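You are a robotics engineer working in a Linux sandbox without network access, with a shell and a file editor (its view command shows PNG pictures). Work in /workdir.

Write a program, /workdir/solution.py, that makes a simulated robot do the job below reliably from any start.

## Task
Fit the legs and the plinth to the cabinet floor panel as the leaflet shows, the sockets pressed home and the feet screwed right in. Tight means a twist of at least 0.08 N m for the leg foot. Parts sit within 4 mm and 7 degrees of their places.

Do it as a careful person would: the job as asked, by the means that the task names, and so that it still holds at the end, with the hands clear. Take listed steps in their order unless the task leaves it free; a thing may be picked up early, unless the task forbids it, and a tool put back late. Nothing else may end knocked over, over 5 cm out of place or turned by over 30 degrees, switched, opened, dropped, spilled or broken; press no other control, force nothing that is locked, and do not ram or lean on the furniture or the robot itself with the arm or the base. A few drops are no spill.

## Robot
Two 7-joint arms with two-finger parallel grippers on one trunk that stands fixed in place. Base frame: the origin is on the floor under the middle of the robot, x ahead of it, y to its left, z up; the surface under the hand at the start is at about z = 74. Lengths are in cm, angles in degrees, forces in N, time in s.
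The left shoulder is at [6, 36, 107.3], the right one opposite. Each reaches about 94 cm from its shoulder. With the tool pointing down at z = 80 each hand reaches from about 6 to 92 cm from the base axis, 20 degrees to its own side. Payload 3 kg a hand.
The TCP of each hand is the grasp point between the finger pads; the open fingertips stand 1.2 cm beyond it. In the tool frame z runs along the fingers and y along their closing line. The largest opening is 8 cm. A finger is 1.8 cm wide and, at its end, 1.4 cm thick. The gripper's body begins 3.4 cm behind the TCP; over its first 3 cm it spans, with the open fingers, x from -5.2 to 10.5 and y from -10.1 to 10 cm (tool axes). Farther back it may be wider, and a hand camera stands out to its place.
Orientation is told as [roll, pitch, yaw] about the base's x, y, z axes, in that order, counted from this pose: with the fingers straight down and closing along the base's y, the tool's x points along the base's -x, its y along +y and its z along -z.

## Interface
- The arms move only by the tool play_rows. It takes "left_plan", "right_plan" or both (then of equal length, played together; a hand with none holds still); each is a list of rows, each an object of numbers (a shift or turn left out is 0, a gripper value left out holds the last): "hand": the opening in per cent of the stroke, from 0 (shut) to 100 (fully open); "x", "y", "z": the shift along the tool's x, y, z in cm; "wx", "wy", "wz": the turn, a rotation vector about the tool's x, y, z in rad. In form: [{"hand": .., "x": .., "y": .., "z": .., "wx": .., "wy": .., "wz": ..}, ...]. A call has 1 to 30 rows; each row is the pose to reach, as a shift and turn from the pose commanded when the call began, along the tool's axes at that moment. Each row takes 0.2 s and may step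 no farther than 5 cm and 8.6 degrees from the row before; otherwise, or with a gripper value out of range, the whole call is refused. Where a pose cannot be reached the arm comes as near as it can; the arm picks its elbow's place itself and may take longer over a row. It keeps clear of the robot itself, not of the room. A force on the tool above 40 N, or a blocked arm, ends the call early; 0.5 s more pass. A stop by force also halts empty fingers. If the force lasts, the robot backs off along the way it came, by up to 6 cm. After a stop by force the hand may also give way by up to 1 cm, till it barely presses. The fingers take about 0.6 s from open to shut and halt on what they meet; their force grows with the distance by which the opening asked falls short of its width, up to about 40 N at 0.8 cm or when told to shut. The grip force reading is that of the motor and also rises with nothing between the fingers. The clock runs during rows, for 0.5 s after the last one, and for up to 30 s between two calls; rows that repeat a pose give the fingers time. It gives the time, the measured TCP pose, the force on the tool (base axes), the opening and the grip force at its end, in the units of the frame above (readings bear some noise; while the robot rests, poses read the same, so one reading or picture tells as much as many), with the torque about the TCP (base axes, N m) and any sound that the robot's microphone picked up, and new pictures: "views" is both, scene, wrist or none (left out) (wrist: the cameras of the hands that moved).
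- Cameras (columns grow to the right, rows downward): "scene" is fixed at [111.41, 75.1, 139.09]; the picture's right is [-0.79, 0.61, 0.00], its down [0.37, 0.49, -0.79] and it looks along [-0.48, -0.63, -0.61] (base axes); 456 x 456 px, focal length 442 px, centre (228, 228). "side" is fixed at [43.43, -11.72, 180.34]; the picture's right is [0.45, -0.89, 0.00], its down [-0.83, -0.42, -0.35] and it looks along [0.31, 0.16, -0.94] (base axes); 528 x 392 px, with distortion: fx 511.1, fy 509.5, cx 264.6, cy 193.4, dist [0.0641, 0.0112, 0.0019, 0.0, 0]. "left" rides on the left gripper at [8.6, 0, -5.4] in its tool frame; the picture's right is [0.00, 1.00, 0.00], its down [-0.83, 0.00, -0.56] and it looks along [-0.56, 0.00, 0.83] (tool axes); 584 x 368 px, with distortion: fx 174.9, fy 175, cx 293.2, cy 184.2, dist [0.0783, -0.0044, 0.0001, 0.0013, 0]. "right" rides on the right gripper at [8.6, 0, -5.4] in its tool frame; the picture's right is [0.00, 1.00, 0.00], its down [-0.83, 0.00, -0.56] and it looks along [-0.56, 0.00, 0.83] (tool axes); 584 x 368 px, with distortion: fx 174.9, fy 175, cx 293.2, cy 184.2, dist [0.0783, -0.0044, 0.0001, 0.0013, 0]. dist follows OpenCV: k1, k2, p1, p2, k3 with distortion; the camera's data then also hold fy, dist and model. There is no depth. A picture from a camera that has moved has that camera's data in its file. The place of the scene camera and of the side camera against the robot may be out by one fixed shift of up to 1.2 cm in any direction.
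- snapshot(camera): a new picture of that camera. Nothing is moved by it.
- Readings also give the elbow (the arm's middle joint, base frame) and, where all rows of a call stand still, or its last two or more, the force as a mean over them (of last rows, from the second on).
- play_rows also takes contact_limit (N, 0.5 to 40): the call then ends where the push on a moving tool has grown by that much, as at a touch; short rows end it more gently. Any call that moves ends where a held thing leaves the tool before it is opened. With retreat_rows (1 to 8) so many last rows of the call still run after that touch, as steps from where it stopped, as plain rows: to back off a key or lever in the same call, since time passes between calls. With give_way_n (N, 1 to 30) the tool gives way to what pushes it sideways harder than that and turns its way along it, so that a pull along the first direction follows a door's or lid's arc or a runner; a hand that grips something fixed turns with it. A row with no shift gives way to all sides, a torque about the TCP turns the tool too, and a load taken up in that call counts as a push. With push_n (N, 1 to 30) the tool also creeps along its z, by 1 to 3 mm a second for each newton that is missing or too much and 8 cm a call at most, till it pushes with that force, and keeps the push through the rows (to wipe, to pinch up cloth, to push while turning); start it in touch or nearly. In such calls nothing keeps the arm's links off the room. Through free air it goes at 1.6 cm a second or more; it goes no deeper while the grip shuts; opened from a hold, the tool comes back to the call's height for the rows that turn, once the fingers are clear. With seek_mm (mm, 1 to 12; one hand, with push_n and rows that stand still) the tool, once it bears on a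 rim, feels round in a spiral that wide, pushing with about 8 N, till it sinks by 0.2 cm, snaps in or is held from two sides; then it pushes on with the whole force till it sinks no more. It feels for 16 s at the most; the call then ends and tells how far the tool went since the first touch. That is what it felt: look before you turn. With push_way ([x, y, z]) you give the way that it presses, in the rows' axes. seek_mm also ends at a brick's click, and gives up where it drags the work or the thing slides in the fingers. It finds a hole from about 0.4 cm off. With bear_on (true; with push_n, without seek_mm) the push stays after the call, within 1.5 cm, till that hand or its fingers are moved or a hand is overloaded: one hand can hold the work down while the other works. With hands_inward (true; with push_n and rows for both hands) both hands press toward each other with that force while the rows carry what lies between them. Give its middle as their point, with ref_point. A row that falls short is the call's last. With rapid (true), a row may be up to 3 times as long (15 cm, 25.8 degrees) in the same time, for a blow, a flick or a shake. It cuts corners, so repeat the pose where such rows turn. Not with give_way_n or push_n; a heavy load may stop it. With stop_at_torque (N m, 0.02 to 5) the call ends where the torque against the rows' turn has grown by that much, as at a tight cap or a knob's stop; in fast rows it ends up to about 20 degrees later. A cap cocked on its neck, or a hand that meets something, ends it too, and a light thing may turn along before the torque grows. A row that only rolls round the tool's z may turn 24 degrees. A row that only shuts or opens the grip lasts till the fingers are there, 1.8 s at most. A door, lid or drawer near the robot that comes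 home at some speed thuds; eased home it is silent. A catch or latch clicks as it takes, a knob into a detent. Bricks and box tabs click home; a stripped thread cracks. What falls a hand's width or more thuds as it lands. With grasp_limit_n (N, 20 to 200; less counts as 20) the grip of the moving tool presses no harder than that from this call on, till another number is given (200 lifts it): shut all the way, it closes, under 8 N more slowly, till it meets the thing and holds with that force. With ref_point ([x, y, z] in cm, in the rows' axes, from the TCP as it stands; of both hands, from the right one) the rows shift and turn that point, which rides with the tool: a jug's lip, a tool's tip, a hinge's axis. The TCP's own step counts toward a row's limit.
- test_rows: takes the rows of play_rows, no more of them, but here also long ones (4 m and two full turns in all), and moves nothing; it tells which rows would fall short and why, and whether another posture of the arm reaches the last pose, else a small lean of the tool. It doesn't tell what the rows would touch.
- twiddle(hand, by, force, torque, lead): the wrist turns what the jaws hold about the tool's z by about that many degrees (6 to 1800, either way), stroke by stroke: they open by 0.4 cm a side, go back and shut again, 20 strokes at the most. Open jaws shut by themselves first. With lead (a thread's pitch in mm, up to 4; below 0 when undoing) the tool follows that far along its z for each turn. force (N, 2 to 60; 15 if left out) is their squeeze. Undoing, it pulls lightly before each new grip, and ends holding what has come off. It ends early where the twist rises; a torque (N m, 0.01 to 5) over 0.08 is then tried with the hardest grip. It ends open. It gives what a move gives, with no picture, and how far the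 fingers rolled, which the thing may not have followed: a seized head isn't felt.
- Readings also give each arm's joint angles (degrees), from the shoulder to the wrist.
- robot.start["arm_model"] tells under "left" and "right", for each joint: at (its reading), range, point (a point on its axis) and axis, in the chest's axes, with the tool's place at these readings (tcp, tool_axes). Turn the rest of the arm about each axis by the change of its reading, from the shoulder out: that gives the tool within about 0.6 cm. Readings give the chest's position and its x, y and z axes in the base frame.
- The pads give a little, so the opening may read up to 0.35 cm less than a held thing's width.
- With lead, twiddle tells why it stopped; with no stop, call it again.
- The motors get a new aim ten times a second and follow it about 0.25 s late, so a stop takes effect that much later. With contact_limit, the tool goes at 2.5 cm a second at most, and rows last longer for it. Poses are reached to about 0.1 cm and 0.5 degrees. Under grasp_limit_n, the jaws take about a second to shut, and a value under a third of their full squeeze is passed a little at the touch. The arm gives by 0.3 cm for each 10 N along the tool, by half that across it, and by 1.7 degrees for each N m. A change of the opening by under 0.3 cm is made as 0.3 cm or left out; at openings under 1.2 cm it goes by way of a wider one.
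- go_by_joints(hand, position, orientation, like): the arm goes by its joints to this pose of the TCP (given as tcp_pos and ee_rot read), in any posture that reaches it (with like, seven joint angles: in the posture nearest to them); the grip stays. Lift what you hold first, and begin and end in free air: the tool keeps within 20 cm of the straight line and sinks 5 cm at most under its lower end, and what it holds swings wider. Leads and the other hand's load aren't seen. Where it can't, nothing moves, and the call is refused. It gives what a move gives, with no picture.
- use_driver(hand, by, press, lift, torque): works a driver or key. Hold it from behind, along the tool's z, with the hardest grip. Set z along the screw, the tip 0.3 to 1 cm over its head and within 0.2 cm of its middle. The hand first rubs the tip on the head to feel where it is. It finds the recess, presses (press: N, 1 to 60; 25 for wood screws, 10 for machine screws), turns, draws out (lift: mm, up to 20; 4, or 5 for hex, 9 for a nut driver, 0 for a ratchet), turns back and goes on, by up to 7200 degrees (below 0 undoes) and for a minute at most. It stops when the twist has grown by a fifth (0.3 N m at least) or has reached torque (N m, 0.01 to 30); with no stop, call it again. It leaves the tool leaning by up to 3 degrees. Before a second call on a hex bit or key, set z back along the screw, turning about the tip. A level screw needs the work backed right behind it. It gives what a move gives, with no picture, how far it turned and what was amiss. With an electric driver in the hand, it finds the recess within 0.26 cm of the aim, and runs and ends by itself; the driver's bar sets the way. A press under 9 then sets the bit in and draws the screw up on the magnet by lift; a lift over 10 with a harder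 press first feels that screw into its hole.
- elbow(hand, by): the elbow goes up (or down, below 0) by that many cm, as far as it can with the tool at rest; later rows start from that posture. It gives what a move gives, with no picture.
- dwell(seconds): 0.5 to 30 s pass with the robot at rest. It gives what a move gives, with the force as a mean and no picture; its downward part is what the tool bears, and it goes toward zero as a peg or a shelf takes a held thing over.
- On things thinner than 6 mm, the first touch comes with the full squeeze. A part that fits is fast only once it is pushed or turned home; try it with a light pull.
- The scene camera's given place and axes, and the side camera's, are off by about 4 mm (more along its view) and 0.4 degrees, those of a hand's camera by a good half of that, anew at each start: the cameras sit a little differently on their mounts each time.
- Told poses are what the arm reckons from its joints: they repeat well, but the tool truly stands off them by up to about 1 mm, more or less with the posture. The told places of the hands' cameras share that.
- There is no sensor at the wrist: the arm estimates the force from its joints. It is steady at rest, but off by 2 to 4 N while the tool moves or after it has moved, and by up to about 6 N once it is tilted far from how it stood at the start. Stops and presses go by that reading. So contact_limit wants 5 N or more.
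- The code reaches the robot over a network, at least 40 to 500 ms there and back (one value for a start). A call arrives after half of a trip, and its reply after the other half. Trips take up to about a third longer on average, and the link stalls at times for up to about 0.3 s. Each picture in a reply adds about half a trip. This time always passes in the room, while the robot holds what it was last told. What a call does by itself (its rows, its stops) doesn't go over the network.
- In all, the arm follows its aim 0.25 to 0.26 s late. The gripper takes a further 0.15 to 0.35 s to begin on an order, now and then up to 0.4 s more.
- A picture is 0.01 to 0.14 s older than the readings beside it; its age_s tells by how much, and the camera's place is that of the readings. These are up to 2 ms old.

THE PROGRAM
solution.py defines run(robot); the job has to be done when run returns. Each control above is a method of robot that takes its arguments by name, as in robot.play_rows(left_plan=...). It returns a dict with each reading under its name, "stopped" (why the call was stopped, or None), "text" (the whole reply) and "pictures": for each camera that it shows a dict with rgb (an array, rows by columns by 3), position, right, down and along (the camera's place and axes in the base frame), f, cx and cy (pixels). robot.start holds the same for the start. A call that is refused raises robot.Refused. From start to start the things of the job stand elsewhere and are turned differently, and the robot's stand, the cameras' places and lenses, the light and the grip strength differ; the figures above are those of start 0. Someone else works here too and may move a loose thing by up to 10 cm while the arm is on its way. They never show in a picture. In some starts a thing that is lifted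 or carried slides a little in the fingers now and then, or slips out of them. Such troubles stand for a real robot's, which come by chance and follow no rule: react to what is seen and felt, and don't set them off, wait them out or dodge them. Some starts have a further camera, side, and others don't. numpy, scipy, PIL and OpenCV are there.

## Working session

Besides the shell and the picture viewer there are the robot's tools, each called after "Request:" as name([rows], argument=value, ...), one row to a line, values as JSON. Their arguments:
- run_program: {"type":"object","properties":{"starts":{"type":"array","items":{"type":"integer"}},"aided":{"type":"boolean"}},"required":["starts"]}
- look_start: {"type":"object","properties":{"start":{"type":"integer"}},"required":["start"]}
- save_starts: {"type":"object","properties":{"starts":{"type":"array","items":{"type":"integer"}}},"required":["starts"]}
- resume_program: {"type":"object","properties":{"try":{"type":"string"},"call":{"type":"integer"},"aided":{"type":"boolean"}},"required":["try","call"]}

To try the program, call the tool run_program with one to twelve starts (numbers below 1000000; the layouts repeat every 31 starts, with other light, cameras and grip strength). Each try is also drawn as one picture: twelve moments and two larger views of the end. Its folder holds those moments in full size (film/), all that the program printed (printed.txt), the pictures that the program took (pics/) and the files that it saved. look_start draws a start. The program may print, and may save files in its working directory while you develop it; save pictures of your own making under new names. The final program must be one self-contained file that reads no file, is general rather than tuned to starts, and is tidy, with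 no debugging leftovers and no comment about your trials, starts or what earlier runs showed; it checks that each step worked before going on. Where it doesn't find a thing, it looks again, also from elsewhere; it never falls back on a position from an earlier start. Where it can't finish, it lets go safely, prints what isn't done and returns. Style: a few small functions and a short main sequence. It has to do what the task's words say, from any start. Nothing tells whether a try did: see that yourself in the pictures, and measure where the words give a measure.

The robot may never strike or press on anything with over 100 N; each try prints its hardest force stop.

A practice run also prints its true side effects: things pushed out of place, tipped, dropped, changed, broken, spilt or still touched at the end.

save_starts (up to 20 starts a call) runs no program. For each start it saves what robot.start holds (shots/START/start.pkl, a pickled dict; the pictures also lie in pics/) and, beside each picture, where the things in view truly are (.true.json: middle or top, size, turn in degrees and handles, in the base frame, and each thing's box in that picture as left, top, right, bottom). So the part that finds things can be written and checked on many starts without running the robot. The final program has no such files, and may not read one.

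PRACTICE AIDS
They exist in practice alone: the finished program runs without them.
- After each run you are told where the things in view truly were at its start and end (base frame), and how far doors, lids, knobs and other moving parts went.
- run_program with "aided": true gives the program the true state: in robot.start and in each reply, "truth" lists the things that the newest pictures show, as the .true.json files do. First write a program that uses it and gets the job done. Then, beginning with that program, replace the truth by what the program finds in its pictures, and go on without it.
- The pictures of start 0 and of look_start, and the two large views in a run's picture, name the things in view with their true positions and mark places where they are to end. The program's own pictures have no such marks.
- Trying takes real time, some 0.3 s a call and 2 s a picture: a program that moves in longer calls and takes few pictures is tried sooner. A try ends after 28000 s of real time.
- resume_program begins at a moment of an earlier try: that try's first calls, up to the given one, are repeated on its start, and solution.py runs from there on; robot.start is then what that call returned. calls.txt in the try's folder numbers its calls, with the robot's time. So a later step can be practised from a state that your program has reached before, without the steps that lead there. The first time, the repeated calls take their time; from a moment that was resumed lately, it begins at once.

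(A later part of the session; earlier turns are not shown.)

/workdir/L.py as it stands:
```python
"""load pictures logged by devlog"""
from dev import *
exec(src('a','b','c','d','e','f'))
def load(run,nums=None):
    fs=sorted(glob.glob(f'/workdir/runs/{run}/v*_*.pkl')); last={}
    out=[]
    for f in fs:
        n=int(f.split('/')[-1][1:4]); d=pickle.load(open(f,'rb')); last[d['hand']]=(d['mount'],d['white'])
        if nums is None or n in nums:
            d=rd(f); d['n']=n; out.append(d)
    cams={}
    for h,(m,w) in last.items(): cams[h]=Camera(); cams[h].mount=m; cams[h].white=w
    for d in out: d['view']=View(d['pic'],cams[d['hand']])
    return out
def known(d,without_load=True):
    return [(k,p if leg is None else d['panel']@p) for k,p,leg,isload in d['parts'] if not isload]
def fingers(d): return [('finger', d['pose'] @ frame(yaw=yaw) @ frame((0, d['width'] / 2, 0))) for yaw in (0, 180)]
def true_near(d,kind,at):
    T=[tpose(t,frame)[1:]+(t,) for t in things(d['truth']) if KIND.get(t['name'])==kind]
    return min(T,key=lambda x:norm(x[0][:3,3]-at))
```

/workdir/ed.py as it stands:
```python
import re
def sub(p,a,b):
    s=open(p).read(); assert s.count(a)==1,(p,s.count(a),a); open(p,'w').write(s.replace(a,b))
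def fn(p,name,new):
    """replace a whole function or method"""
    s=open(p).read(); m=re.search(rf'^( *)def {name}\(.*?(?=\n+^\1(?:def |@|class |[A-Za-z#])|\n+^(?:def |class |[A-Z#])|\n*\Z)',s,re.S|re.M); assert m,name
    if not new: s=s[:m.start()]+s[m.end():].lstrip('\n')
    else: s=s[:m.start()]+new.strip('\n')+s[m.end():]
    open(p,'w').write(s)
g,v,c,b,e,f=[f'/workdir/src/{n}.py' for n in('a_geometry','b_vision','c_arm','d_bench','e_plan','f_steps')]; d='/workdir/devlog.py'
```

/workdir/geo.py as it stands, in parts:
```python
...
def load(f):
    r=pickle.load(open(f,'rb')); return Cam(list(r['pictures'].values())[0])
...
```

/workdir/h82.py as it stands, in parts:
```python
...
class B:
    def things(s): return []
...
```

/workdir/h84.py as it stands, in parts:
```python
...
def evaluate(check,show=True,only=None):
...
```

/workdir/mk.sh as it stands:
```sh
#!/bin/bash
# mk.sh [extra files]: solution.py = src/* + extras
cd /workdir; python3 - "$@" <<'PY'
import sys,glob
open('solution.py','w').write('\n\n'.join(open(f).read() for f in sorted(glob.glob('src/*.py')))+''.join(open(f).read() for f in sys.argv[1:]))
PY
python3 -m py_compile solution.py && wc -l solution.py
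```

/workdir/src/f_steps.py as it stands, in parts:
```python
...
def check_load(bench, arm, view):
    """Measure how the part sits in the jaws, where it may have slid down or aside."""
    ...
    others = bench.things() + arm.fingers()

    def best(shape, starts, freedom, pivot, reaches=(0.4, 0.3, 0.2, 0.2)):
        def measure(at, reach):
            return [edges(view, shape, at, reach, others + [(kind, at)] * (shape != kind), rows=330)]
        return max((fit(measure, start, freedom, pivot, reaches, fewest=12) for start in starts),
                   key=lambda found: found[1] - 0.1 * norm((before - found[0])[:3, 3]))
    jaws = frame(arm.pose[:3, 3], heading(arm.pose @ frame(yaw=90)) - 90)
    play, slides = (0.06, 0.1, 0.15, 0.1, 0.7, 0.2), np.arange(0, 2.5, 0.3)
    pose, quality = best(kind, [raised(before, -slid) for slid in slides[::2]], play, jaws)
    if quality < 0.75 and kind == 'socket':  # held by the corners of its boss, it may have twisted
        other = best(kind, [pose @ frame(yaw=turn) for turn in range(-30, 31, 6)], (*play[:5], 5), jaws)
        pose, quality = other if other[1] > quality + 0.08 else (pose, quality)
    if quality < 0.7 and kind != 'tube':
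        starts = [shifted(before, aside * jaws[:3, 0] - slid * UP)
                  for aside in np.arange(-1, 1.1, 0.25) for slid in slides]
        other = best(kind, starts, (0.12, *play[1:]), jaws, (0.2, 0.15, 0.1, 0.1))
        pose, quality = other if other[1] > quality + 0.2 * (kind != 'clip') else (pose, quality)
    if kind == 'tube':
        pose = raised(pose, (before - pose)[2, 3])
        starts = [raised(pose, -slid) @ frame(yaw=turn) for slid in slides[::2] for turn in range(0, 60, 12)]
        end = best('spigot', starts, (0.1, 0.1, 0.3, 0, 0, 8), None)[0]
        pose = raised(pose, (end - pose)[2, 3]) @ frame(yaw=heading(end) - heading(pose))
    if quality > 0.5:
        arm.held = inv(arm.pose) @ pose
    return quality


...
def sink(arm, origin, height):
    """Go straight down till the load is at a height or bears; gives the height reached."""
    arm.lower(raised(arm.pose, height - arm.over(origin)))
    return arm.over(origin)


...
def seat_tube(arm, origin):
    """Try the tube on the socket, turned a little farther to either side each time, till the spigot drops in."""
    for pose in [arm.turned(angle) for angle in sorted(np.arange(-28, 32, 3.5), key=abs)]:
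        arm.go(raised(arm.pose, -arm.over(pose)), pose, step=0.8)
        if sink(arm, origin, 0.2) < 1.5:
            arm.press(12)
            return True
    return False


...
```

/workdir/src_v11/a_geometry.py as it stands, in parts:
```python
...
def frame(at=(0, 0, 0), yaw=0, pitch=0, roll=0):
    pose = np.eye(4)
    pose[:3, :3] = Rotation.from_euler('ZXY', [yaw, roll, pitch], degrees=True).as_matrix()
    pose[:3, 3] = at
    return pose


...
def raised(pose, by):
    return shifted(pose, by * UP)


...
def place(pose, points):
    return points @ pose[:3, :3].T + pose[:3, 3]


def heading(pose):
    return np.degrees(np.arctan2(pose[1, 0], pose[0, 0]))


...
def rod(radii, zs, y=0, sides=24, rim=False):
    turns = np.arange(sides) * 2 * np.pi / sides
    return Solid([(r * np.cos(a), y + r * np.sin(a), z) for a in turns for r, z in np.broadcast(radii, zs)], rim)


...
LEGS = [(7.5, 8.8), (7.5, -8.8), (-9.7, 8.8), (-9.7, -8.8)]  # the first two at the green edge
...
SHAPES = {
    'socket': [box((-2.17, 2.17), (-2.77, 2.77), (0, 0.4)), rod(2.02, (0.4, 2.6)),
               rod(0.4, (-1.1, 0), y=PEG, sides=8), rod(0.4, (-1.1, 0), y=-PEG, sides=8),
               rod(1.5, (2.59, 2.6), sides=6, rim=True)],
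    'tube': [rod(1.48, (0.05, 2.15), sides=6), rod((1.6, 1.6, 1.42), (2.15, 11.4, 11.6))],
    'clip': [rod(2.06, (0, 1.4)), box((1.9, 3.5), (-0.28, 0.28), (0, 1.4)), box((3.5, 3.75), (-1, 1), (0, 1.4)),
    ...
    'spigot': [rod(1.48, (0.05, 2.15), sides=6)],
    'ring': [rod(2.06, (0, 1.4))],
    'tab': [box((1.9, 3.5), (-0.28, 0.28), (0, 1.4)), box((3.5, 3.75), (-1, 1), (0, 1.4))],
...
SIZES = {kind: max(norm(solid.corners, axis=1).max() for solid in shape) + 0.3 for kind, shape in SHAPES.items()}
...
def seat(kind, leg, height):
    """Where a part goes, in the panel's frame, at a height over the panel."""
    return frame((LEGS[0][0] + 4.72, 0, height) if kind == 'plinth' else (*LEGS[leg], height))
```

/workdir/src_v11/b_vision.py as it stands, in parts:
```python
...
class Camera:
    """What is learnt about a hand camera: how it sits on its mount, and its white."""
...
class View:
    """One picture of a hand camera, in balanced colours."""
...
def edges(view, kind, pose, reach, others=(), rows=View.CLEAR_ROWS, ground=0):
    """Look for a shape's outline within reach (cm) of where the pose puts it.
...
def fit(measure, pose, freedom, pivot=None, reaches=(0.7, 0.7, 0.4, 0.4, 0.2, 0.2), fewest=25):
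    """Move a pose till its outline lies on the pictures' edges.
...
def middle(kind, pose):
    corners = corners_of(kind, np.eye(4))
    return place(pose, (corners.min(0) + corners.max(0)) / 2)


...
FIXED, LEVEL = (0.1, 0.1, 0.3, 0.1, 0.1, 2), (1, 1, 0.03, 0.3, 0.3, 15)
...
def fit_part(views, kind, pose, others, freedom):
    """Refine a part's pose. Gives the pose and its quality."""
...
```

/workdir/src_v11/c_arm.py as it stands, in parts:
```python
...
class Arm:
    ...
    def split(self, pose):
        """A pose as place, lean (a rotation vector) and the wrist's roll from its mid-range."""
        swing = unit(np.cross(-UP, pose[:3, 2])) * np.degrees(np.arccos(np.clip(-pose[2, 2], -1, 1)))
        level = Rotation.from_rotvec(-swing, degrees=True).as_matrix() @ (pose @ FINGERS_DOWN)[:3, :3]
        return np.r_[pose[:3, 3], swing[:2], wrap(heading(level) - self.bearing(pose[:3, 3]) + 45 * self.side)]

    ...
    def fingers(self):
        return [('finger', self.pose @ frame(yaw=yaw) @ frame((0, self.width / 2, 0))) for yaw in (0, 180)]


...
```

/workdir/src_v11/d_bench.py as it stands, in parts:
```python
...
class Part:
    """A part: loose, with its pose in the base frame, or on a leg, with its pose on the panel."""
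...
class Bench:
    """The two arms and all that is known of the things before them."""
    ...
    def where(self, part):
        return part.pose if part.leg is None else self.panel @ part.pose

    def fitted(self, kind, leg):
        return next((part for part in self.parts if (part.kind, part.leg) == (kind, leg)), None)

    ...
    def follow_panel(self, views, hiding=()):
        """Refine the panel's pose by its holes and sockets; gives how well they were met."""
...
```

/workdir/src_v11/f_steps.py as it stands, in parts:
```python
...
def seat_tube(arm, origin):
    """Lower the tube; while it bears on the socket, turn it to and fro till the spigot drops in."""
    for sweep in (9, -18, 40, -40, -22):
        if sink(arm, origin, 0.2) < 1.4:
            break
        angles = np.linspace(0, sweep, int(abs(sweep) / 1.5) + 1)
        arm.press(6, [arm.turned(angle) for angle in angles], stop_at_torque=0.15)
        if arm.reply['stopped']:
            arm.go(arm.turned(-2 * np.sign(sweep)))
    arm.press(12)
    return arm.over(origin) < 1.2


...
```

```bash
cd /workdir && cat > h85.py <<'EOF'
from h84 import *
G=check_load.__globals__
def variant(mode):
    SHAPES['mouth']=[rod(1.42,(11.59,11.6),rim=True) if 'r' in mode else rod((1.6,1.42),(11.4,11.6))]
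    if 'i' in mode: SHAPES['mouth']=[rod(1.2,(11.59,11.6),rim=True),rod((1.6,1.42),(11.4,11.6))]
    SHAPES['ends']=SHAPES['spigot']+SHAPES['mouth']
    for k in ('mouth','ends'): SIZES[k]=SIZES['tube']
    def check(bench,arm,view):
        kind, before = arm.load.kind, arm.pose @ arm.held
        others = bench.things() + arm.fingers()
        def best(shape, starts, freedom, pivot, reaches=(0.4, 0.3, 0.2, 0.2)):
            def measure(at, reach):
                return [edges(view, shape, at, reach, others + [(kind, at)] * (shape != kind), rows=330)]
            return max((fit(measure, start, freedom, pivot, reaches, fewest=12) for start in starts),
                       key=lambda found: found[1] - (0.1 if 'p' not in mode else .04) * norm((before - found[0])[:3, 3]))
        jaws = frame(arm.pose[:3, 3], heading(arm.pose @ frame(yaw=90)) - 90)
        play, slides = (0.06, 0.1, 0.15, 0.1, 0.7, 0.2), np.arange(0, 3.7, 0.3)
        pose, quality = best(kind, [raised(before, -slid) for slid in slides[::2]], play, jaws)
        if 'k' in mode:
            starts = [pose @ frame(yaw=turn) for turn in range(0, 60, 12)]
            end = best('spigot', starts, (0.1, 0.1, 0.1, 0, 0, 8), None)[0]
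        else:
            pose = raised(pose, (before - pose)[2, 3])
            starts = [raised(pose, -slid) @ frame(yaw=turn) for slid in slides[::2] for turn in range(0, 60, 12)]
            end = best('ends' if 'e' in mode else 'spigot', starts, (0.1, 0.1, 0.3, 0, 0, 8), None)[0]
        pose = raised(pose, (end - pose)[2, 3]) @ frame(yaw=heading(end) - heading(pose))
        if quality > 0.5: arm.held = inv(arm.pose) @ pose
        return quality
    return check
for mode in sys.argv[1:]:
    print('==',mode); evaluate(variant(mode))
EOF
(OMP_NUM_THREADS=1 python3 h85.py s e > a.txt &  OMP_NUM_THREADS=1 python3 h85.py ei k > b.txt; wait); cat a.txt b.txt
```

```text
== s
031_start381:58 [-0.04  0.01 -0.56  4.26  0.71] slid -0.0
034_start372:48 [  0.12  -0.03  -0.35 -14.26   0.76] slid -0.3
034_start375:52 [ 0.02  0.1  -0.42  7.52  0.79] slid -0.3
034_start378:58 [-0.01  0.05 -0.44  6.12  0.67] slid -0.4
034_start379:95 [  0.08  -0.06  -0.37 -16.83   0.8 ] slid -0.4
034_start383:42 [  0.04  -0.11  -0.37 -18.77   0.72] slid -0.4
035_start406:42 [-0.1  -0.12 -0.68 -6.16  0.66] slid -0.0
035_start406:52 [-0.07 -0.13  0.45 -6.76  0.92] slid 1.2
036_start405:524 [-0.1   0.05  0.57 -0.4   0.97] slid 1.2
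036_start408:89 [ -0.16  -0.1    0.64 -10.52   0.79] slid 1.3
038_start422:42 [-0.08 -0.16  0.39 -4.48  0.98] slid 2.8
040_start426:64 [-0.15  0.18  0.06  5.48  0.43] slid 0.1
047_start527:54 [-0.01 -0.04 -0.55  7.23  0.78] slid -0.0
166 z [0.09 0.22 0.59 0.68] xy [0.09 0.16 0.29] yaw [ 3.6   6.95 13.23]
== e
034_start372:48 [  0.12  -0.03  -0.35 -14.26   0.76] slid -0.3
034_start375:52 [ 0.02  0.1  -0.42  7.52  0.79] slid -0.3
034_start378:58 [-0.01  0.05 -0.44  6.12  0.67] slid -0.4
034_start379:95 [  0.08  -0.06  -0.37 -16.83   0.8 ] slid -0.4
034_start383:42 [  0.04  -0.11  -0.37 -18.77   0.72] slid -0.4
035_start406:42 [-0.1  -0.12 -0.68 -6.13  0.66] slid -0.0
036_start405:524 [-0.1   0.05  0.59 -0.49  0.97] slid 1.2
036_start408:89 [-0.16 -0.1   0.68  0.31  0.79] slid 1.3
038_start422:42 [-0.08 -0.16  0.39 -4.48  0.98] slid 2.8
040_start426:64 [-0.15  0.18  0.06  5.48  0.43] slid 0.1
166 z [0.09 0.19 0.62 0.68] xy [0.09 0.16 0.29] yaw [ 3.6   7.13 12.09]
== ei
034_start372:48 [  0.12  -0.03  -0.35 -14.26   0.76] slid -0.3
034_start375:52 [ 0.02  0.1  -0.42  7.52  0.79] slid -0.3
034_start379:95 [  0.08  -0.06  -0.37 -16.83   0.8 ] slid -0.4
036_start405:524 [-0.1   0.05  0.57 -0.28  0.97] slid 1.2
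040_start426:64 [-0.15  0.18  0.06  5.48  0.43] slid 0.1
166 z [0.06 0.19 0.38 0.57] xy [0.09 0.16 0.29] yaw [ 4.07  8.75 17.23]
== k
034_start375:52 [ 0.02  0.1  -0.38 -1.62  0.79] slid -0.3
034_start378:58 [-0.01  0.05 -0.45  6.27  0.67] slid -0.4
034_start379:95 [  0.08  -0.06  -0.36 -16.93   0.8 ] slid -0.4
034_start383:42 [  0.04  -0.11  -0.38 -18.83   0.72] slid -0.4
036_start405:524 [-0.1   0.05  0.58 -0.49  0.97] slid 1.2
036_start408:89 [ -0.16  -0.1    0.66 -10.31   0.79] slid 1.3
036_start414:65 [0.12 0.01 2.58 0.99 0.73] slid 2.6
038_start422:42 [-0.08 -0.16  0.39  5.06  0.98] slid 2.8
039_start420:42 [-0.13  0.01  1.23 -4.18  0.66] slid 1.3
040_start426:64 [-0.15  0.18  0.06  5.48  0.43] slid 0.1
166 z [0.06 0.16 0.86 2.58] xy [0.09 0.16 0.29] yaw [ 2.88  6.17 10.29]
```

```bash
cd /workdir && cat > h85.py <<'EOF'
from h84 import *
def variant(mode):
    r=float(mode.split(':')[1]) if ':' in mode else 1.2
    mouth=[rod(r,(11.59,11.6),rim=True),rod((1.6,1.42),(11.4,11.6))]
    SHAPES['ends']=SHAPES['spigot']+mouth
    SIZES['ends']=SIZES['tube']
    def check(bench,arm,view):
        kind, before = arm.load.kind, arm.pose @ arm.held
        others = bench.things() + arm.fingers()
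        def best(shape, starts, freedom, pivot, reaches=(0.4, 0.3, 0.2, 0.2)):
            def measure(at, reach):
                return [edges(view, shape, at, reach, others + [(kind, at)] * (shape != kind), rows=330)]
            return max((fit(measure, start, freedom, pivot, reaches, fewest=12) for start in starts),
                       key=lambda found: found[1] - 0.1 * norm((before - found[0])[:3, 3]))
        jaws = frame(arm.pose[:3, 3], heading(arm.pose @ frame(yaw=90)) - 90)
        play, slides = (0.06, 0.1, 0.15, 0.1, 0.7, 0.2), np.arange(0, 3.7, 0.3)
        pose, quality = best(kind, [raised(before, -slid) for slid in slides[::2]], play, jaws)
        pose = raised(pose, (before - pose)[2, 3])
        starts = [raised(pose, -slid) @ frame(yaw=turn) for slid in slides[::2] for turn in ((0,) if 'a' in mode else (0,20,40))]
        pose = raised(pose, (best('ends', starts, (0.1, 0.1, 0.3, 0, 0, 8), None)[0] - pose)[2, 3])
        end = best('spigot', [pose @ frame(yaw=turn) for turn in range(0, 60, 12)], (0.1, 0.1, 0.05, 0, 0, 8), None)[0]
        pose = pose @ frame(yaw=heading(end) - heading(pose))
        if quality > 0.5: arm.held = inv(arm.pose) @ pose
        return quality
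    return check
for mode in sys.argv[1:]:
    print('==',mode); evaluate(variant(mode))
EOF
(OMP_NUM_THREADS=1 python3 h85.py a b > a.txt &  OMP_NUM_THREADS=1 python3 h85.py a:1.1 a:1.28 > b.txt; wait); cat a.txt b.txt
```

```text
== a
034_start375:52 [ 0.02  0.1  -0.41 -1.76  0.79] slid -0.3
034_start379:95 [  0.08  -0.06  -0.37 -16.91   0.8 ] slid -0.4
034_start383:42 [  0.04  -0.11  -0.36 -18.79   0.72] slid -0.4
036_start405:524 [-0.1   0.05  0.57 -0.34  0.97] slid 1.2
040_start426:64 [-0.15  0.18  0.06  5.48  0.43] slid 0.1
166 z [0.06 0.17 0.38 0.57] xy [0.09 0.16 0.29] yaw [ 3.34  6.3  12.73]
== b
034_start375:52 [ 0.02  0.1  -0.46  7.6   0.79] slid -0.3
034_start379:95 [  0.08  -0.06  -0.37 -16.91   0.8 ] slid -0.4
036_start405:524 [-0.1   0.05  0.57 -0.34  0.97] slid 1.2
040_start426:64 [-0.15  0.18  0.06  5.48  0.43] slid 0.1
166 z [0.06 0.18 0.4  0.57] xy [0.09 0.16 0.29] yaw [ 3.45  6.36 14.18]
== a:1.1
034_start375:52 [ 0.02  0.1  -0.41 -1.76  0.79] slid -0.3
034_start379:95 [  0.08  -0.06  -0.37 -16.91   0.8 ] slid -0.4
036_start405:495 [-0.02  0.11  1.46 12.01  1.  ] slid 2.1
036_start405:524 [-0.1   0.05  0.59 -0.48  0.97] slid 1.2
036_start414:65 [0.12 0.01 2.58 1.03 0.73] slid 2.6
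038_start422:42 [-0.08 -0.16  0.37  5.17  0.98] slid 2.8
038_start422:46 [ 0.01 -0.04  0.68 -0.35  0.97] slid 1.2
039_start430:124 [ 0.07 -0.05  2.94 -1.65  1.  ] slid 3.0
040_start426:64 [-0.15  0.18  0.06  5.48  0.43] slid 0.1
166 z [0.07 0.2  1.85 2.94] xy [0.09 0.16 0.29] yaw [ 3.51  6.95 14.04]
== a:1.28
034_start375:52 [ 0.02  0.1  -0.41 -1.76  0.79] slid -0.3
034_start379:95 [  0.08  -0.06  -0.37 -16.91   0.8 ] slid -0.4
034_start383:42 [  0.04  -0.11  -0.36 -18.76   0.72] slid -0.4
036_start405:524 [-0.1   0.05  0.6  -0.67  0.97] slid 1.2
040_start426:64 [-0.15  0.18  0.06  5.48  0.43] slid 0.1
166 z [0.05 0.16 0.38 0.6 ] xy [0.09 0.16 0.29] yaw [ 2.38  5.71 10.32]
```

```bash
cd /workdir && sed -i "s/for slid in slides\[::2\] for turn in ((0,)/for slid in (np.arange(-0.5,3.7,0.5) if 'n' in mode else slides[::2]) for turn in ((0,)/; s/else (0,20,40))/else (0,30))/" h85.py && (OMP_NUM_THREADS=1 python3 h85.py b:1.28 bn:1.28 > a.txt &  OMP_NUM_THREADS=1 python3 h85.py bn:1.24 bn:1.32 > b.txt; wait); cat a.txt b.txt
```

```text
== b:1.28
034_start372:48 [  0.12  -0.03  -0.4  -14.66   0.76] slid -0.3
034_start375:52 [ 0.02  0.1  -0.41 -1.76  0.79] slid -0.3
034_start379:95 [  0.08  -0.06  -0.37 -16.91   0.8 ] slid -0.4
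036_start405:524 [-0.1   0.05  0.6  -0.67  0.97] slid 1.2
040_start426:64 [-0.15  0.18  0.06  5.48  0.43] slid 0.1
166 z [0.06 0.16 0.4  0.6 ] xy [0.09 0.16 0.29] yaw [ 2.38  5.8  10.32]
== bn:1.28
031_start381:58 [-0.04  0.01  0.38  3.87  0.71] slid -0.0
032_start383:42 [ 0.01 -0.02  0.46  1.16  0.63] slid 0.0
032_start383:58 [-0.03 -0.02  0.4  -0.13  0.75] slid 0.0
032_start392:46 [-0.03  0.06  0.43  0.7   0.98] slid 0.1
032_start392:58 [ 0.02 -0.02  0.43 -1.47  0.82] slid 0.0
034_start375:64 [-0.08  0.09  0.38 -4.41  0.84] slid 0.0
034_start378:52 [-0.02 -0.05  0.42  4.29  0.82] slid 0.1
036_start405:348 [-0.04  0.11  0.44 -0.31  0.88] slid 0.1
036_start405:524 [-0.1   0.05  0.64 -0.55  0.97] slid 1.2
036_start412:180 [-0.04 -0.04  0.4   6.94  0.8 ] slid 0.0
037_start417:116 [ 0.02 -0.06  0.51  2.71  0.68] slid 0.1
037_start418:155 [-0.04  0.14  0.49 -0.51  0.98] slid 0.2
039_start420:58 [-0.11  0.07  0.37 11.59  0.83] slid 0.0
040_start426:64 [-0.15  0.18  0.06  5.48  0.43] slid 0.1
044_start506:42 [-0.07  0.05  0.44  0.97  0.75] slid 0.0
045_start512:46 [-0.07 -0.03  0.39 12.2   0.92] slid 0.0
045_start515:42 [-0.    0.08  0.4  -0.39  0.92] slid -0.0
046_start517:46 [0.02 0.   0.4  0.2  0.88] slid 0.0
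046_start517:58 [-0.    0.1   0.39 -3.75  0.89] slid 0.0
047_start523:42 [0.07 0.01 0.47 3.18 0.68] slid 0.0
052_start507:64 [ 0.16 -0.1   0.36 -1.82  0.8 ] slid 0.0
052_start530:42 [-0.11  0.03  0.48  5.03  0.76] slid 0.0
056_start608:70 [-0.01  0.02  0.36  0.27  0.89] slid 0.0
166 z [0.07 0.39 0.5  0.64] xy [0.09 0.16 0.29] yaw [2.53 5.64 7.72]
== bn:1.24
031_start381:58 [-0.04  0.01  0.38  3.87  0.71] slid -0.0
032_start383:42 [ 0.01 -0.02  0.46  1.16  0.63] slid 0.0
032_start383:58 [-0.03 -0.02  0.4  -0.13  0.75] slid 0.0
032_start392:46 [-0.03  0.06  0.43  0.7   0.98] slid 0.1
032_start392:58 [ 0.02 -0.02  0.43 -1.47  0.82] slid 0.0
034_start375:64 [-0.08  0.09  0.38 -4.41  0.84] slid 0.0
034_start378:52 [-0.02 -0.05  0.42  4.29  0.82] slid 0.1
036_start405:348 [-0.04  0.11  0.45 -0.26  0.88] slid 0.1
036_start405:524 [-0.1   0.05  0.62 -0.42  0.97] slid 1.2
036_start412:180 [-0.04 -0.04  0.4   6.94  0.8 ] slid 0.0
037_start417:116 [ 0.02 -0.06  0.51  2.71  0.68] slid 0.1
037_start418:155 [-0.04  0.14  0.49 -0.51  0.98] slid 0.2
039_start420:58 [-0.11  0.07  0.37 11.59  0.83] slid 0.0
040_start426:64 [-0.15  0.18  0.06  5.48  0.43] slid 0.1
044_start506:42 [-0.07  0.05  0.44  0.97  0.75] slid 0.0
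045_start515:42 [-0.    0.08  0.4  -0.37  0.92] slid -0.0
046_start517:58 [-0.    0.1   0.39 -3.75  0.89] slid 0.0
047_start523:42 [0.07 0.01 0.47 3.2  0.68] slid 0.0
052_start507:64 [ 0.16 -0.1   0.36 -1.82  0.8 ] slid 0.0
052_start530:42 [-0.11  0.03  0.48  5.03  0.76] slid 0.0
053_start507:52 [ 0.1  -0.12  0.39  1.16  0.98] slid 0.1
056_start608:70 [-0.01  0.02  0.36  0.27  0.89] slid 0.0
166 z [0.07 0.38 0.5  0.62] xy [0.09 0.16 0.29] yaw [2.62 5.31 8.62]
== bn:1.32
031_start381:58 [-0.04  0.01  0.38  3.87  0.71] slid -0.0
032_start383:42 [ 0.01 -0.02  0.46  1.16  0.63] slid 0.0
032_start383:58 [-0.03 -0.02  0.4  -0.13  0.75] slid 0.0
032_start392:46 [-0.03  0.06  0.43  0.7   0.98] slid 0.1
032_start392:58 [ 0.02 -0.02  0.43 -1.47  0.82] slid 0.0
034_start375:64 [-0.08  0.09  0.38 -4.41  0.84] slid 0.0
034_start378:52 [-0.02 -0.05  0.42  4.29  0.82] slid 0.1
036_start405:524 [ -0.1    0.05   0.62 -10.66   0.97] slid 1.2
036_start412:180 [-0.04 -0.04  0.4   6.94  0.8 ] slid 0.0
037_start417:116 [ 0.02 -0.06  0.51  2.71  0.68] slid 0.1
037_start418:155 [-0.04  0.14  0.49 -0.51  0.98] slid 0.2
039_start420:58 [-0.11  0.07  0.37 11.59  0.83] slid 0.0
040_start426:64 [-0.15  0.18  0.06  5.48  0.43] slid 0.1
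044_start506:42 [-0.07  0.05  0.44  0.97  0.75] slid 0.0
046_start517:58 [-0.    0.1   0.39 -3.75  0.89] slid 0.0
047_start523:42 [0.07 0.01 0.47 3.21 0.68] slid 0.0
052_start507:64 [ 0.16 -0.1   0.36 -1.82  0.8 ] slid 0.0
052_start530:42 [-0.11  0.03  0.48  5.03  0.76] slid 0.0
056_start608:70 [-0.01  0.02  0.36  0.27  0.89] slid 0.0
166 z [0.07 0.36 0.5  0.62] xy [0.09 0.16 0.29] yaw [2.48 5.23 7.67]
```

```bash
cd /workdir && python3 - <<'EOF'
from ed import *
sub(f,"np.arange(0, 2.5, 0.3)\n    pose, quality = best","np.arange(0, 3.7 if kind == 'tube' else 2.5, 0.3)\n    pose, quality = best")
sub(f,"""    if kind == 'tube':
        pose = raised(pose, (before - pose)[2, 3])
        starts = [raised(pose, -slid) @ frame(yaw=turn) for slid in slides[::2] for turn in range(0, 60, 12)]
        end = best('spigot', starts, (0.1, 0.1, 0.3, 0, 0, 8), None)[0]
        pose = raised(pose, (end - pose)[2, 3]) @ frame(yaw=heading(end) - heading(pose))
""","""    if kind == 'tube':  # only its ends tell how far it has slid, and only its spigot how it is turned
        pose = raised(pose, (before - pose)[2, 3])
        starts = [raised(pose, -slid) @ frame(yaw=turn) for slid in slides[::2] for turn in (0, 30)]
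        pose = raised(pose, (best('ends', starts, (0.1, 0.1, 0.3, 0, 0, 8), None)[0] - pose)[2, 3])
        starts = [pose @ frame(yaw=turn) for turn in range(0, 60, 12)]
        pose = pose @ frame(yaw=heading(best('spigot', starts, (0.1, 0.1, 0.05, 0, 0, 8), None)[0]) - heading(pose))
""")
sub(f,"if sink(arm, origin, 0.2) < 1.5:","if sink(arm, origin, 0.2) < 1.4:")
sub(g,"""    'ring': [""","""    'ends': [rod(1.48, (0.05, 2.15), sides=6), rod((1.6, 1.42), (11.4, 11.6)), rod(1.28, (11.59, 11.6), rim=True)],
    'ring': [""")
EOF
cat > h86.py <<'EOF'
"""foot inspection variants"""
from L import *
FS=sorted(glob.glob('runs/04[4-7]*/v*_inspect.pkl')+glob.glob('runs/05[23]*/v*_inspect.pkl'))
V={'fixed':FIXED,'wob':(.3,.3,.3,1,1,2),'wob2':(.25,.25,.3,.1,.1,2)}
R={k:[] for k in V}; names=[]
for f in FS:
    d=pickle.load(open(f,'rb'))
    feet=[(p,l) for k,p,l,_ in d['parts'] if k=='foot' and l is not None]
    tubes=[l for k,p,l,_ in d['parts'] if k=='tube' and l is not None]
    d=rd(f); cam=Camera(); cam.mount=d['mount']; cam.white=d['white']; v=View(d['pic'],cam)
    B=Bench.__new__(Bench); B.panel=d['panel']; B.parts=[Part(k,p,l) for k,p,l,_ in d['parts']]; B.arms=[]
    leg=min(range(4),key=lambda l:norm(place(B.panel,np.array([*LEGS[l],0]))[:2]-d['pose'][:2,3]))
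    if leg not in tubes or B.fitted('plinth',0): continue
    foot=B.fitted('foot',leg); present=bool(foot)
    if not foot: foot=Part('foot',seat('foot',leg,11.45),leg)
    B.follow_panel([v]); at=B.where(foot)
    if present:
        T,t=true_near(d,'foot',at[:3,3])
        if norm(t['centre']-middle('foot',at))>.8: continue
    names.append((f[5:-12],present))
    for k,fr in V.items():
        row=[]
        for dz in ((0,-1.6,-.8) if present else (0,)):
            b=raised(at,dz); p,q=fit_part([v],'foot',b,B.things(foot),fr); row.append(q*(norm((p-b)[:3,3])<.45))
        R[k].append(row)
P=np.array([p for _,p in names])
for k in V:
    a=np.array([r for r,p in zip(R[k],P) if p]); n=np.array([r[0] for r,p in zip(R[k],P) if not p])
    print(k,len(a),'present',np.percentile(a[:,0],[0,1,3,10,50]),'<.5:',(a[:,0]<=.5).sum(),'| 1.6 high',np.percentile(a[:,1],[50,90,100]),'| .8 high',np.percentile(a[:,2],[50,90,100]),(a[:,2]>.5).sum(),'| absent',len(n),np.percentile(n,[50,90,100]))
EOF
OMP_NUM_THREADS=1 python3 h84.py | tail -3; time OMP_NUM_THREADS=1 python3 h86.py
```

```text
036_start405:524 [-0.1   0.05  0.6  -0.67  0.97] slid 1.2
040_start426:64 [-0.15  0.18  0.06  5.48  0.43] slid 0.1
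166 z [0.06 0.16 0.4  0.6 ] xy [0.09 0.16 0.29] yaw [ 2.38  5.8  10.32]Traceback (most recent call last):
  File "/workdir/h86.py", line 18, in <module>
    T,t=true_near(d,'foot',at[:3,3])
        ~~~~~~~~~^^^^^^^^^^^^^^^^^^^
  File "/workdir/L.py", line 20, in true_near
    return min(T,key=lambda x:norm(x[0][:3,3]-at))
ValueError: min() iterable argument is empty

real	0m41.236s
user	0m38.407s
sys	0m0.358s
```

```bash
cd /workdir && sed -i "s/^        T,t=true_near(d,'foot',at\[:3,3\])/        try: T,t=true_near(d,'foot',at[:3,3])\n        except ValueError: continue/" h86.py && time OMP_NUM_THREADS=1 python3 h86.py
```

```text
fixed 283 present [0.28 0.47 0.56 0.64 0.8 ] <.5: 7 | 1.6 high [0.22 0.28 0.36] | .8 high [0.29 0.41 0.68] 6 | absent 253 [0.   0.04 0.14]
wob 283 present [0.44 0.48 0.6  0.71 0.84] <.5: 5 | 1.6 high [0.24 0.31 0.4 ] | .8 high [0.32 0.48 0.73] 19 | absent 253 [0.   0.05 0.2 ]
wob2 283 present [0.44 0.48 0.6  0.71 0.84] <.5: 5 | 1.6 high [0.24 0.3  0.4 ] | .8 high [0.32 0.48 0.73] 18 | absent 253 [0.   0.05 0.12]
real	1m3.305s
user	0m59.184s
sys	0m0.330s
```

```bash
cd /workdir; ./mk.sh devlog.py; cat nm.sh
```

```text
1782 solution.py
#!/bin/bash
# nm.sh batch : near misses
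for r in runs/$1*; do grep -E "UPSET|CRASH|check_load.*q0\.[0-4]|sits.*q0\.[0-4]|follow_panel.*q0\.[0-5]|poking|feel_way|turning_move|above 40|inspect False" $r/log.txt | sed -E 's/ +/ /g; s/^[0-9]+s //' | cut -c1-130 | sed "s/^/${r:14} /"; done
```

Request:
run_program(starts=[700,701,702,703,704,705], aided=true)

```text
start 700: the program ran to its end; ended at 1304 s after 479 calls; force stops 0; side effects: none; picture: runs/060_start700/film.png
truly, at the start (base frame, cm): cabinet floor panel middle [71.3, 7.1, 74.9], turned -87.0 degrees; leg tube middle [81.9, -11.7, 80.2], turned -89.0 degrees; leg tube middle [82.1, -17.7, 80.2], turned -89.0 degrees; leg tube middle [82.2, -23.7, 80.2], turned -89.0 degrees; leg tube middle [82.3, -29.7, 80.2], turned -89.0 degrees; plinth clip middle [84.3, 40.9, 77.1], turned -89.0 degrees; plinth clip middle [84.6, 31.9, 77.1], turned -88.0 degrees; plinth middle [76.8, 47.8, 83.6], turned 2.0 degrees; leg socket middle [67.4, 40.5, 77.1], turned -88.0 degrees; leg foot middle [63.5, -16.0, 76.1], turned -89.0 degrees; leg socket middle [67.7, 31.5, 77.1], turned -88.0 degrees; leg foot middle [69.5, -33.8, 75.8], turned 18.0 degrees; leg socket middle [75.4, 40.7, 77.1], turned -88.0 degrees; leg foot middle [72.5, -15.9, 76.1], turned -89.0 degrees; leg socket middle [75.7, 31.7, 77.1], turned -88.0 degrees; leg foot middle [72.7, -25.9, 76.1], turned -89.0 degrees
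truly, at the end (base frame, cm): cabinet floor panel middle [66.9, 7.6, 74.9], turned -87.0 degrees; leg tube middle [57.8, -1.8, 82.0], turned -89.0 degrees; leg tube middle [73.9, 16.7, 82.0], turned -89.0 degrees; leg tube middle [74.9, -0.8, 82.0], turned -149.0 degrees; leg tube middle [56.7, 15.8, 82.0], turned -29.0 degrees; plinth clip middle [74.8, 16.8, 79.1], turned -85.0 degrees; plinth clip middle [75.8, -0.7, 79.1], turned -84.0 degrees; plinth middle [78.8, 8.3, 83.0], turned -87.0 degrees; leg socket middle [73.9, 16.7, 76.6], turned -87.0 degrees; leg foot middle [73.9, 16.7, 87.4], turned -56.0 degrees; leg socket middle [57.7, -1.8, 76.6], turned -87.0 degrees; leg foot middle [57.8, -1.8, 87.4], turned -26.0 degrees; leg socket middle [74.9, -0.8, 76.6], turned 93.0 degrees; leg foot middle [74.9, -0.8, 87.4], turned -86.0 degrees; leg socket middle [56.7, 15.8, 76.6], turned -87.0 degrees; leg foot middle [56.7, 15.8, 87.4], turned -73.0 degrees
The legs and the plinth are fitted.

start 701: the program ran to its end; ended at 1283 s after 499 calls; force stops 0; side effects: none; picture: runs/060_start701/film.png
truly, at the start (base frame, cm): cabinet floor panel middle [74.0, 9.2, 74.9], turned -101.0 degrees; leg tube middle [83.2, -11.3, 80.2], turned -86.0 degrees; leg tube middle [83.6, -17.3, 80.2], turned -86.0 degrees; leg tube middle [84.1, -23.2, 80.2], turned -86.0 degrees; leg tube middle [84.5, -29.2, 80.2], turned -86.0 degrees; plinth clip middle [82.2, 42.1, 77.1], turned -100.0 degrees; plinth clip middle [80.7, 33.2, 77.1], turned -100.0 degrees; plinth middle [76.2, 50.4, 83.6], turned -10.0 degrees; leg socket middle [65.6, 45.0, 77.1], turned -100.0 degrees; leg foot middle [65.0, -16.6, 76.1], turned -86.0 degrees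; leg socket middle [64.1, 36.2, 77.1], turned -100.0 degrees; leg foot middle [65.8, -26.6, 76.1], turned -86.0 degrees; leg socket middle [73.5, 43.6, 77.1], turned -100.0 degrees; leg foot middle [74.0, -16.0, 76.1], turned -86.0 degrees; leg socket middle [72.0, 34.8, 77.1], turned -100.0 degrees; leg foot middle [74.6, -35.7, 75.8], turned -138.0 degrees
truly, at the end (base frame, cm): cabinet floor panel middle [67.5, 9.7, 74.9], turned -101.0 degrees; leg tube middle [59.7, 20.2, 82.0], turned -103.0 degrees; leg tube middle [56.3, 2.9, 82.0], turned -43.0 degrees; leg tube middle [76.5, 17.0, 82.0], turned -101.0 degrees; leg tube middle [73.2, -0.3, 82.0], turned -41.0 degrees; plinth clip middle [77.3, 16.8, 79.1], turned -102.0 degrees; plinth clip middle [74.0, -0.5, 79.1], turned -102.0 degrees; plinth middle [79.1, 7.5, 83.0], turned -101.0 degrees; leg socket middle [76.5, 16.9, 76.5], turned -101.0 degrees; leg foot middle [76.5, 17.0, 87.4], turned -51.0 degrees; leg socket middle [56.3, 2.9, 76.6], turned -101.0 degrees; leg foot middle [59.6, 20.2, 87.4], turned -54.0 degrees; leg socket middle [73.2, -0.3, 76.6], turned 79.0 degrees; leg foot middle [73.2, -0.3, 87.4], turned -95.0 degrees; leg socket middle [59.7, 20.2, 76.6], turned -101.0 degrees; leg foot middle [56.3, 2.9, 87.4], turned -16.0 degrees
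The legs and the plinth are fitted.

start 702: the program ran to its end; ended at 1254 s after 489 calls; force stops 0; side effects: none; picture: runs/060_start702/film.png
truly, at the start (base frame, cm): cabinet floor panel middle [72.5, 10.4, 74.9], turned -84.0 degrees; leg tube middle [83.2, -11.4, 80.2], turned -89.0 degrees; leg tube middle [83.4, -17.4, 80.2], turned -89.0 degrees; leg tube middle [83.5, -23.4, 80.2], turned -89.0 degrees; leg tube middle [83.6, -29.4, 80.2], turned -89.0 degrees; plinth clip middle [81.9, 43.0, 77.1], turned -87.0 degrees; plinth clip middle [82.4, 34.0, 77.1], turned -87.0 degrees; plinth middle [74.2, 49.7, 83.6], turned 3.0 degrees; leg socket middle [65.1, 42.2, 77.1], turned -87.0 degrees; leg foot middle [64.8, -15.8, 76.1], turned -89.0 degrees; leg socket middle [65.5, 33.2, 77.1], turned -87.0 degrees; leg foot middle [75.2, -34.3, 75.8], turned -155.0 degrees; leg socket middle [73.1, 42.6, 77.1], turned -87.0 degrees; leg foot middle [73.8, -15.6, 76.1], turned -89.0 degrees; leg socket middle [73.5, 33.6, 77.1], turned -87.0 degrees; leg foot middle [74.0, -25.6, 76.1], turned -89.0 degrees
truly, at the end (base frame, cm): cabinet floor panel middle [68.0, 10.8, 74.9], turned -84.0 degrees; leg tube middle [76.3, 2.8, 82.0], turned -84.0 degrees; leg tube middle [59.3, 1.1, 82.0], turned -87.0 degrees; leg tube middle [57.6, 18.6, 82.0], turned -87.0 degrees; leg tube middle [74.6, 20.3, 82.0], turned -84.0 degrees; plinth clip middle [75.4, 20.3, 79.1], turned -85.0 degrees; plinth clip middle [77.1, 2.8, 79.1], turned -84.0 degrees; plinth middle [79.7, 12.0, 83.1], turned -84.0 degrees; leg socket middle [74.6, 20.3, 76.5], turned -84.0 degrees; leg foot middle [74.6, 20.3, 87.4], turned -55.0 degrees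; leg socket middle [59.3, 1.1, 76.6], turned -84.0 degrees; leg foot middle [59.2, 1.1, 87.4], turned -44.0 degrees; leg socket middle [76.4, 2.8, 76.6], turned 96.0 degrees; leg foot middle [76.3, 2.8, 87.4], turned -84.0 degrees; leg socket middle [57.5, 18.6, 76.6], turned -84.0 degrees; leg foot middle [57.6, 18.6, 87.4], turned -83.0 degrees
The legs and the plinth are fitted.

start 703: the program ran to its end; ended at 1238 s after 474 calls; force stops 0; side effects: none; picture: runs/060_start703/film.png
truly, at the start (base frame, cm): cabinet floor panel middle [72.4, 9.3, 74.9], turned -95.0 degrees; leg tube middle [80.5, -11.9, 80.2], turned -81.0 degrees; leg tube middle [81.5, -17.8, 80.2], turned -81.0 degrees; leg tube middle [82.4, -23.7, 80.2], turned -81.0 degrees; leg tube middle [83.4, -29.7, 80.2], turned -81.0 degrees; plinth clip middle [82.5, 42.2, 77.1], turned -92.0 degrees; plinth clip middle [82.2, 33.2, 77.1], turned -92.0 degrees; plinth middle [75.4, 49.6, 83.6], turned -2.0 degrees; leg socket middle [65.6, 42.8, 77.1], turned -92.0 degrees; leg foot middle [62.9, -18.8, 76.1], turned -81.0 degrees; leg socket middle [65.3, 33.8, 77.1], turned -92.0 degrees; leg foot middle [64.5, -28.6, 76.1], turned -81.0 degrees; leg socket middle [73.6, 42.6, 77.1], turned -92.0 degrees; leg foot middle [71.8, -17.3, 76.1], turned -81.0 degrees; leg socket middle [73.3, 33.6, 77.1], turned -92.0 degrees; leg foot middle [73.3, -27.2, 76.1], turned -81.0 degrees
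truly, at the end (base frame, cm): cabinet floor panel middle [66.5, 10.2, 74.9], turned -106.0 degrees; leg tube middle [76.1, 16.6, 82.0], turned -106.0 degrees; leg tube middle [71.2, -0.3, 82.0], turned -108.0 degrees; leg tube middle [59.6, 21.3, 82.0], turned -108.0 degrees; leg tube middle [54.7, 4.5, 82.0], turned -49.0 degrees; plinth clip middle [76.9, 16.4, 79.1], turned -106.0 degrees; plinth clip middle [72.0, -0.5, 79.1], turned -106.0 degrees; plinth middle [77.7, 6.9, 83.0], turned -106.0 degrees; leg socket middle [76.1, 16.6, 76.6], turned -106.0 degrees; leg foot middle [76.1, 16.6, 87.4], turned -67.0 degrees; leg socket middle [59.6, 21.4, 76.6], turned -106.0 degrees; leg foot middle [59.6, 21.3, 87.4], turned -55.0 degrees; leg socket middle [71.2, -0.3, 76.5], turned 74.0 degrees; leg foot middle [71.2, -0.3, 87.4], turned -82.0 degrees; leg socket middle [54.7, 4.5, 76.6], turned -106.0 degrees; leg foot middle [54.7, 4.5, 87.4], turned -70.0 degrees
The legs and the plinth are fitted.

start 704: the program ran to its end; ended at 2110 s after 785 calls; force stops 0; side effects: none; picture: runs/060_start704/film.png
truly, at the start (base frame, cm): cabinet floor panel middle [72.7, 11.9, 74.9], turned -90.0 degrees; leg tube middle [82.2, -11.5, 80.2], turned -81.0 degrees; leg tube middle [83.1, -17.4, 80.2], turned -81.0 degrees; leg tube middle [84.0, -23.3, 80.2], turned -81.0 degrees; leg tube middle [85.0, -29.2, 80.2], turned -81.0 degrees; plinth clip middle [76.7, 42.2, 77.1], turned -89.0 degrees; plinth clip middle [76.8, 33.2, 77.1], turned -89.0 degrees; plinth middle [69.2, 49.2, 83.6], turned 1.0 degrees; leg socket middle [59.8, 42.0, 77.1], turned -89.0 degrees; leg foot middle [64.5, -18.2, 76.1], turned -81.0 degrees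; leg socket middle [59.9, 33.0, 77.1], turned -89.0 degrees; leg foot middle [66.1, -28.1, 76.1], turned -81.0 degrees; leg socket middle [67.8, 42.1, 77.1], turned -89.0 degrees; leg foot middle [73.4, -16.9, 76.1], turned -81.0 degrees; leg socket middle [67.9, 33.1, 77.1], turned -89.0 degrees; leg foot middle [75.0, -26.7, 76.1], turned -81.0 degrees
truly, at the end (base frame, cm): cabinet floor panel middle [68.8, 12.5, 74.9], turned -89.0 degrees; leg tube middle [59.2, 3.5, 82.0], turned -91.0 degrees; leg tube middle [58.9, 21.1, 82.0], turned -91.0 degrees; leg tube middle [76.1, 21.5, 82.0], turned 31.0 degrees; leg tube middle [76.4, 3.9, 82.0], turned -91.0 degrees; plinth clip middle [77.1, 21.5, 79.1], turned -89.0 degrees; plinth clip middle [77.3, 3.9, 79.1], turned -90.0 degrees; plinth middle [80.7, 12.8, 83.0], turned -89.0 degrees; leg socket middle [76.1, 21.5, 76.5], turned -89.0 degrees; leg foot middle [76.2, 21.5, 87.4], turned -19.0 degrees; leg socket middle [59.2, 3.5, 76.6], turned -89.0 degrees; leg foot middle [59.2, 3.5, 87.4], turned -54.0 degrees; leg socket middle [76.4, 3.9, 76.5], turned 91.0 degrees; leg foot middle [76.4, 3.9, 87.4], turned -66.0 degrees; leg socket middle [58.9, 21.1, 76.6], turned -89.0 degrees; leg foot middle [58.9, 21.1, 87.4], turned -34.0 degrees
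Trouble: the left hand did not get there: stopped in row 6 (left hand): the held thing left the tool.
Trouble: a tube lay badly.
Trouble: a tube lay badly.
Trouble: a tube is not where it was.
Trouble: a tube is not where it was.
The legs and the plinth are fitted.

start 705: the program ran to its end; ended at 1409 s after 520 calls; force stops 0; side effects: none; picture: runs/060_start705/film.png
truly, at the start (base frame, cm): cabinet floor panel middle [73.8, 8.2, 74.9], turned -90.0 degrees; leg tube middle [84.3, -13.7, 80.2], turned -96.0 degrees; leg tube middle [83.6, -19.7, 80.2], turned -96.0 degrees; leg tube middle [83.0, -25.6, 80.2], turned -96.0 degrees; leg tube middle [82.3, -31.6, 80.2], turned -96.0 degrees; plinth clip middle [81.2, 37.6, 77.1], turned -98.0 degrees; plinth clip middle [79.9, 28.7, 77.1], turned -98.0 degrees; plinth middle [74.9, 45.7, 83.6], turned -8.0 degrees; leg socket middle [64.5, 40.0, 77.1], turned -98.0 degrees; leg foot middle [65.5, -15.6, 76.1], turned -96.0 degrees; leg socket middle [63.2, 31.1, 77.1], turned -98.0 degrees; leg foot middle [64.2, -35.1, 75.8], turned -58.0 degrees; leg socket middle [72.4, 38.9, 77.1], turned -98.0 degrees; leg foot middle [74.4, -16.6, 76.1], turned -96.0 degrees; leg socket middle [71.1, 30.0, 77.1], turned -98.0 degrees; leg foot middle [73.3, -26.5, 76.1], turned -96.0 degrees
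truly, at the end (base frame, cm): cabinet floor panel middle [66.0, 9.3, 74.9], turned -87.0 degrees; leg tube middle [56.8, 0.0, 82.0], turned -89.0 degrees; leg tube middle [55.8, 17.5, 82.0], turned -89.0 degrees; leg tube middle [73.0, 18.5, 82.0], turned -89.0 degrees; leg tube middle [73.9, 0.9, 82.0], turned -89.0 degrees; plinth clip middle [73.9, 18.6, 79.1], turned -85.0 degrees; plinth clip middle [74.8, 1.0, 79.1], turned -86.0 degrees; plinth middle [77.8, 10.0, 83.0], turned -87.0 degrees; leg socket middle [73.0, 18.5, 76.5], turned -87.0 degrees; leg foot middle [73.0, 18.5, 87.4], turned -64.0 degrees; leg socket middle [56.8, 0.0, 76.6], turned -87.0 degrees; leg foot middle [56.7, 0.0, 87.4], turned -120.0 degrees; leg socket middle [73.9, 0.9, 76.6], turned 93.0 degrees; leg foot middle [73.9, 0.9, 87.4], turned -80.0 degrees; leg socket middle [55.8, 17.5, 76.5], turned -87.0 degrees; leg foot middle [55.8, 17.5, 87.4], turned -51.0 degrees
The legs and the plinth are fitted.
```

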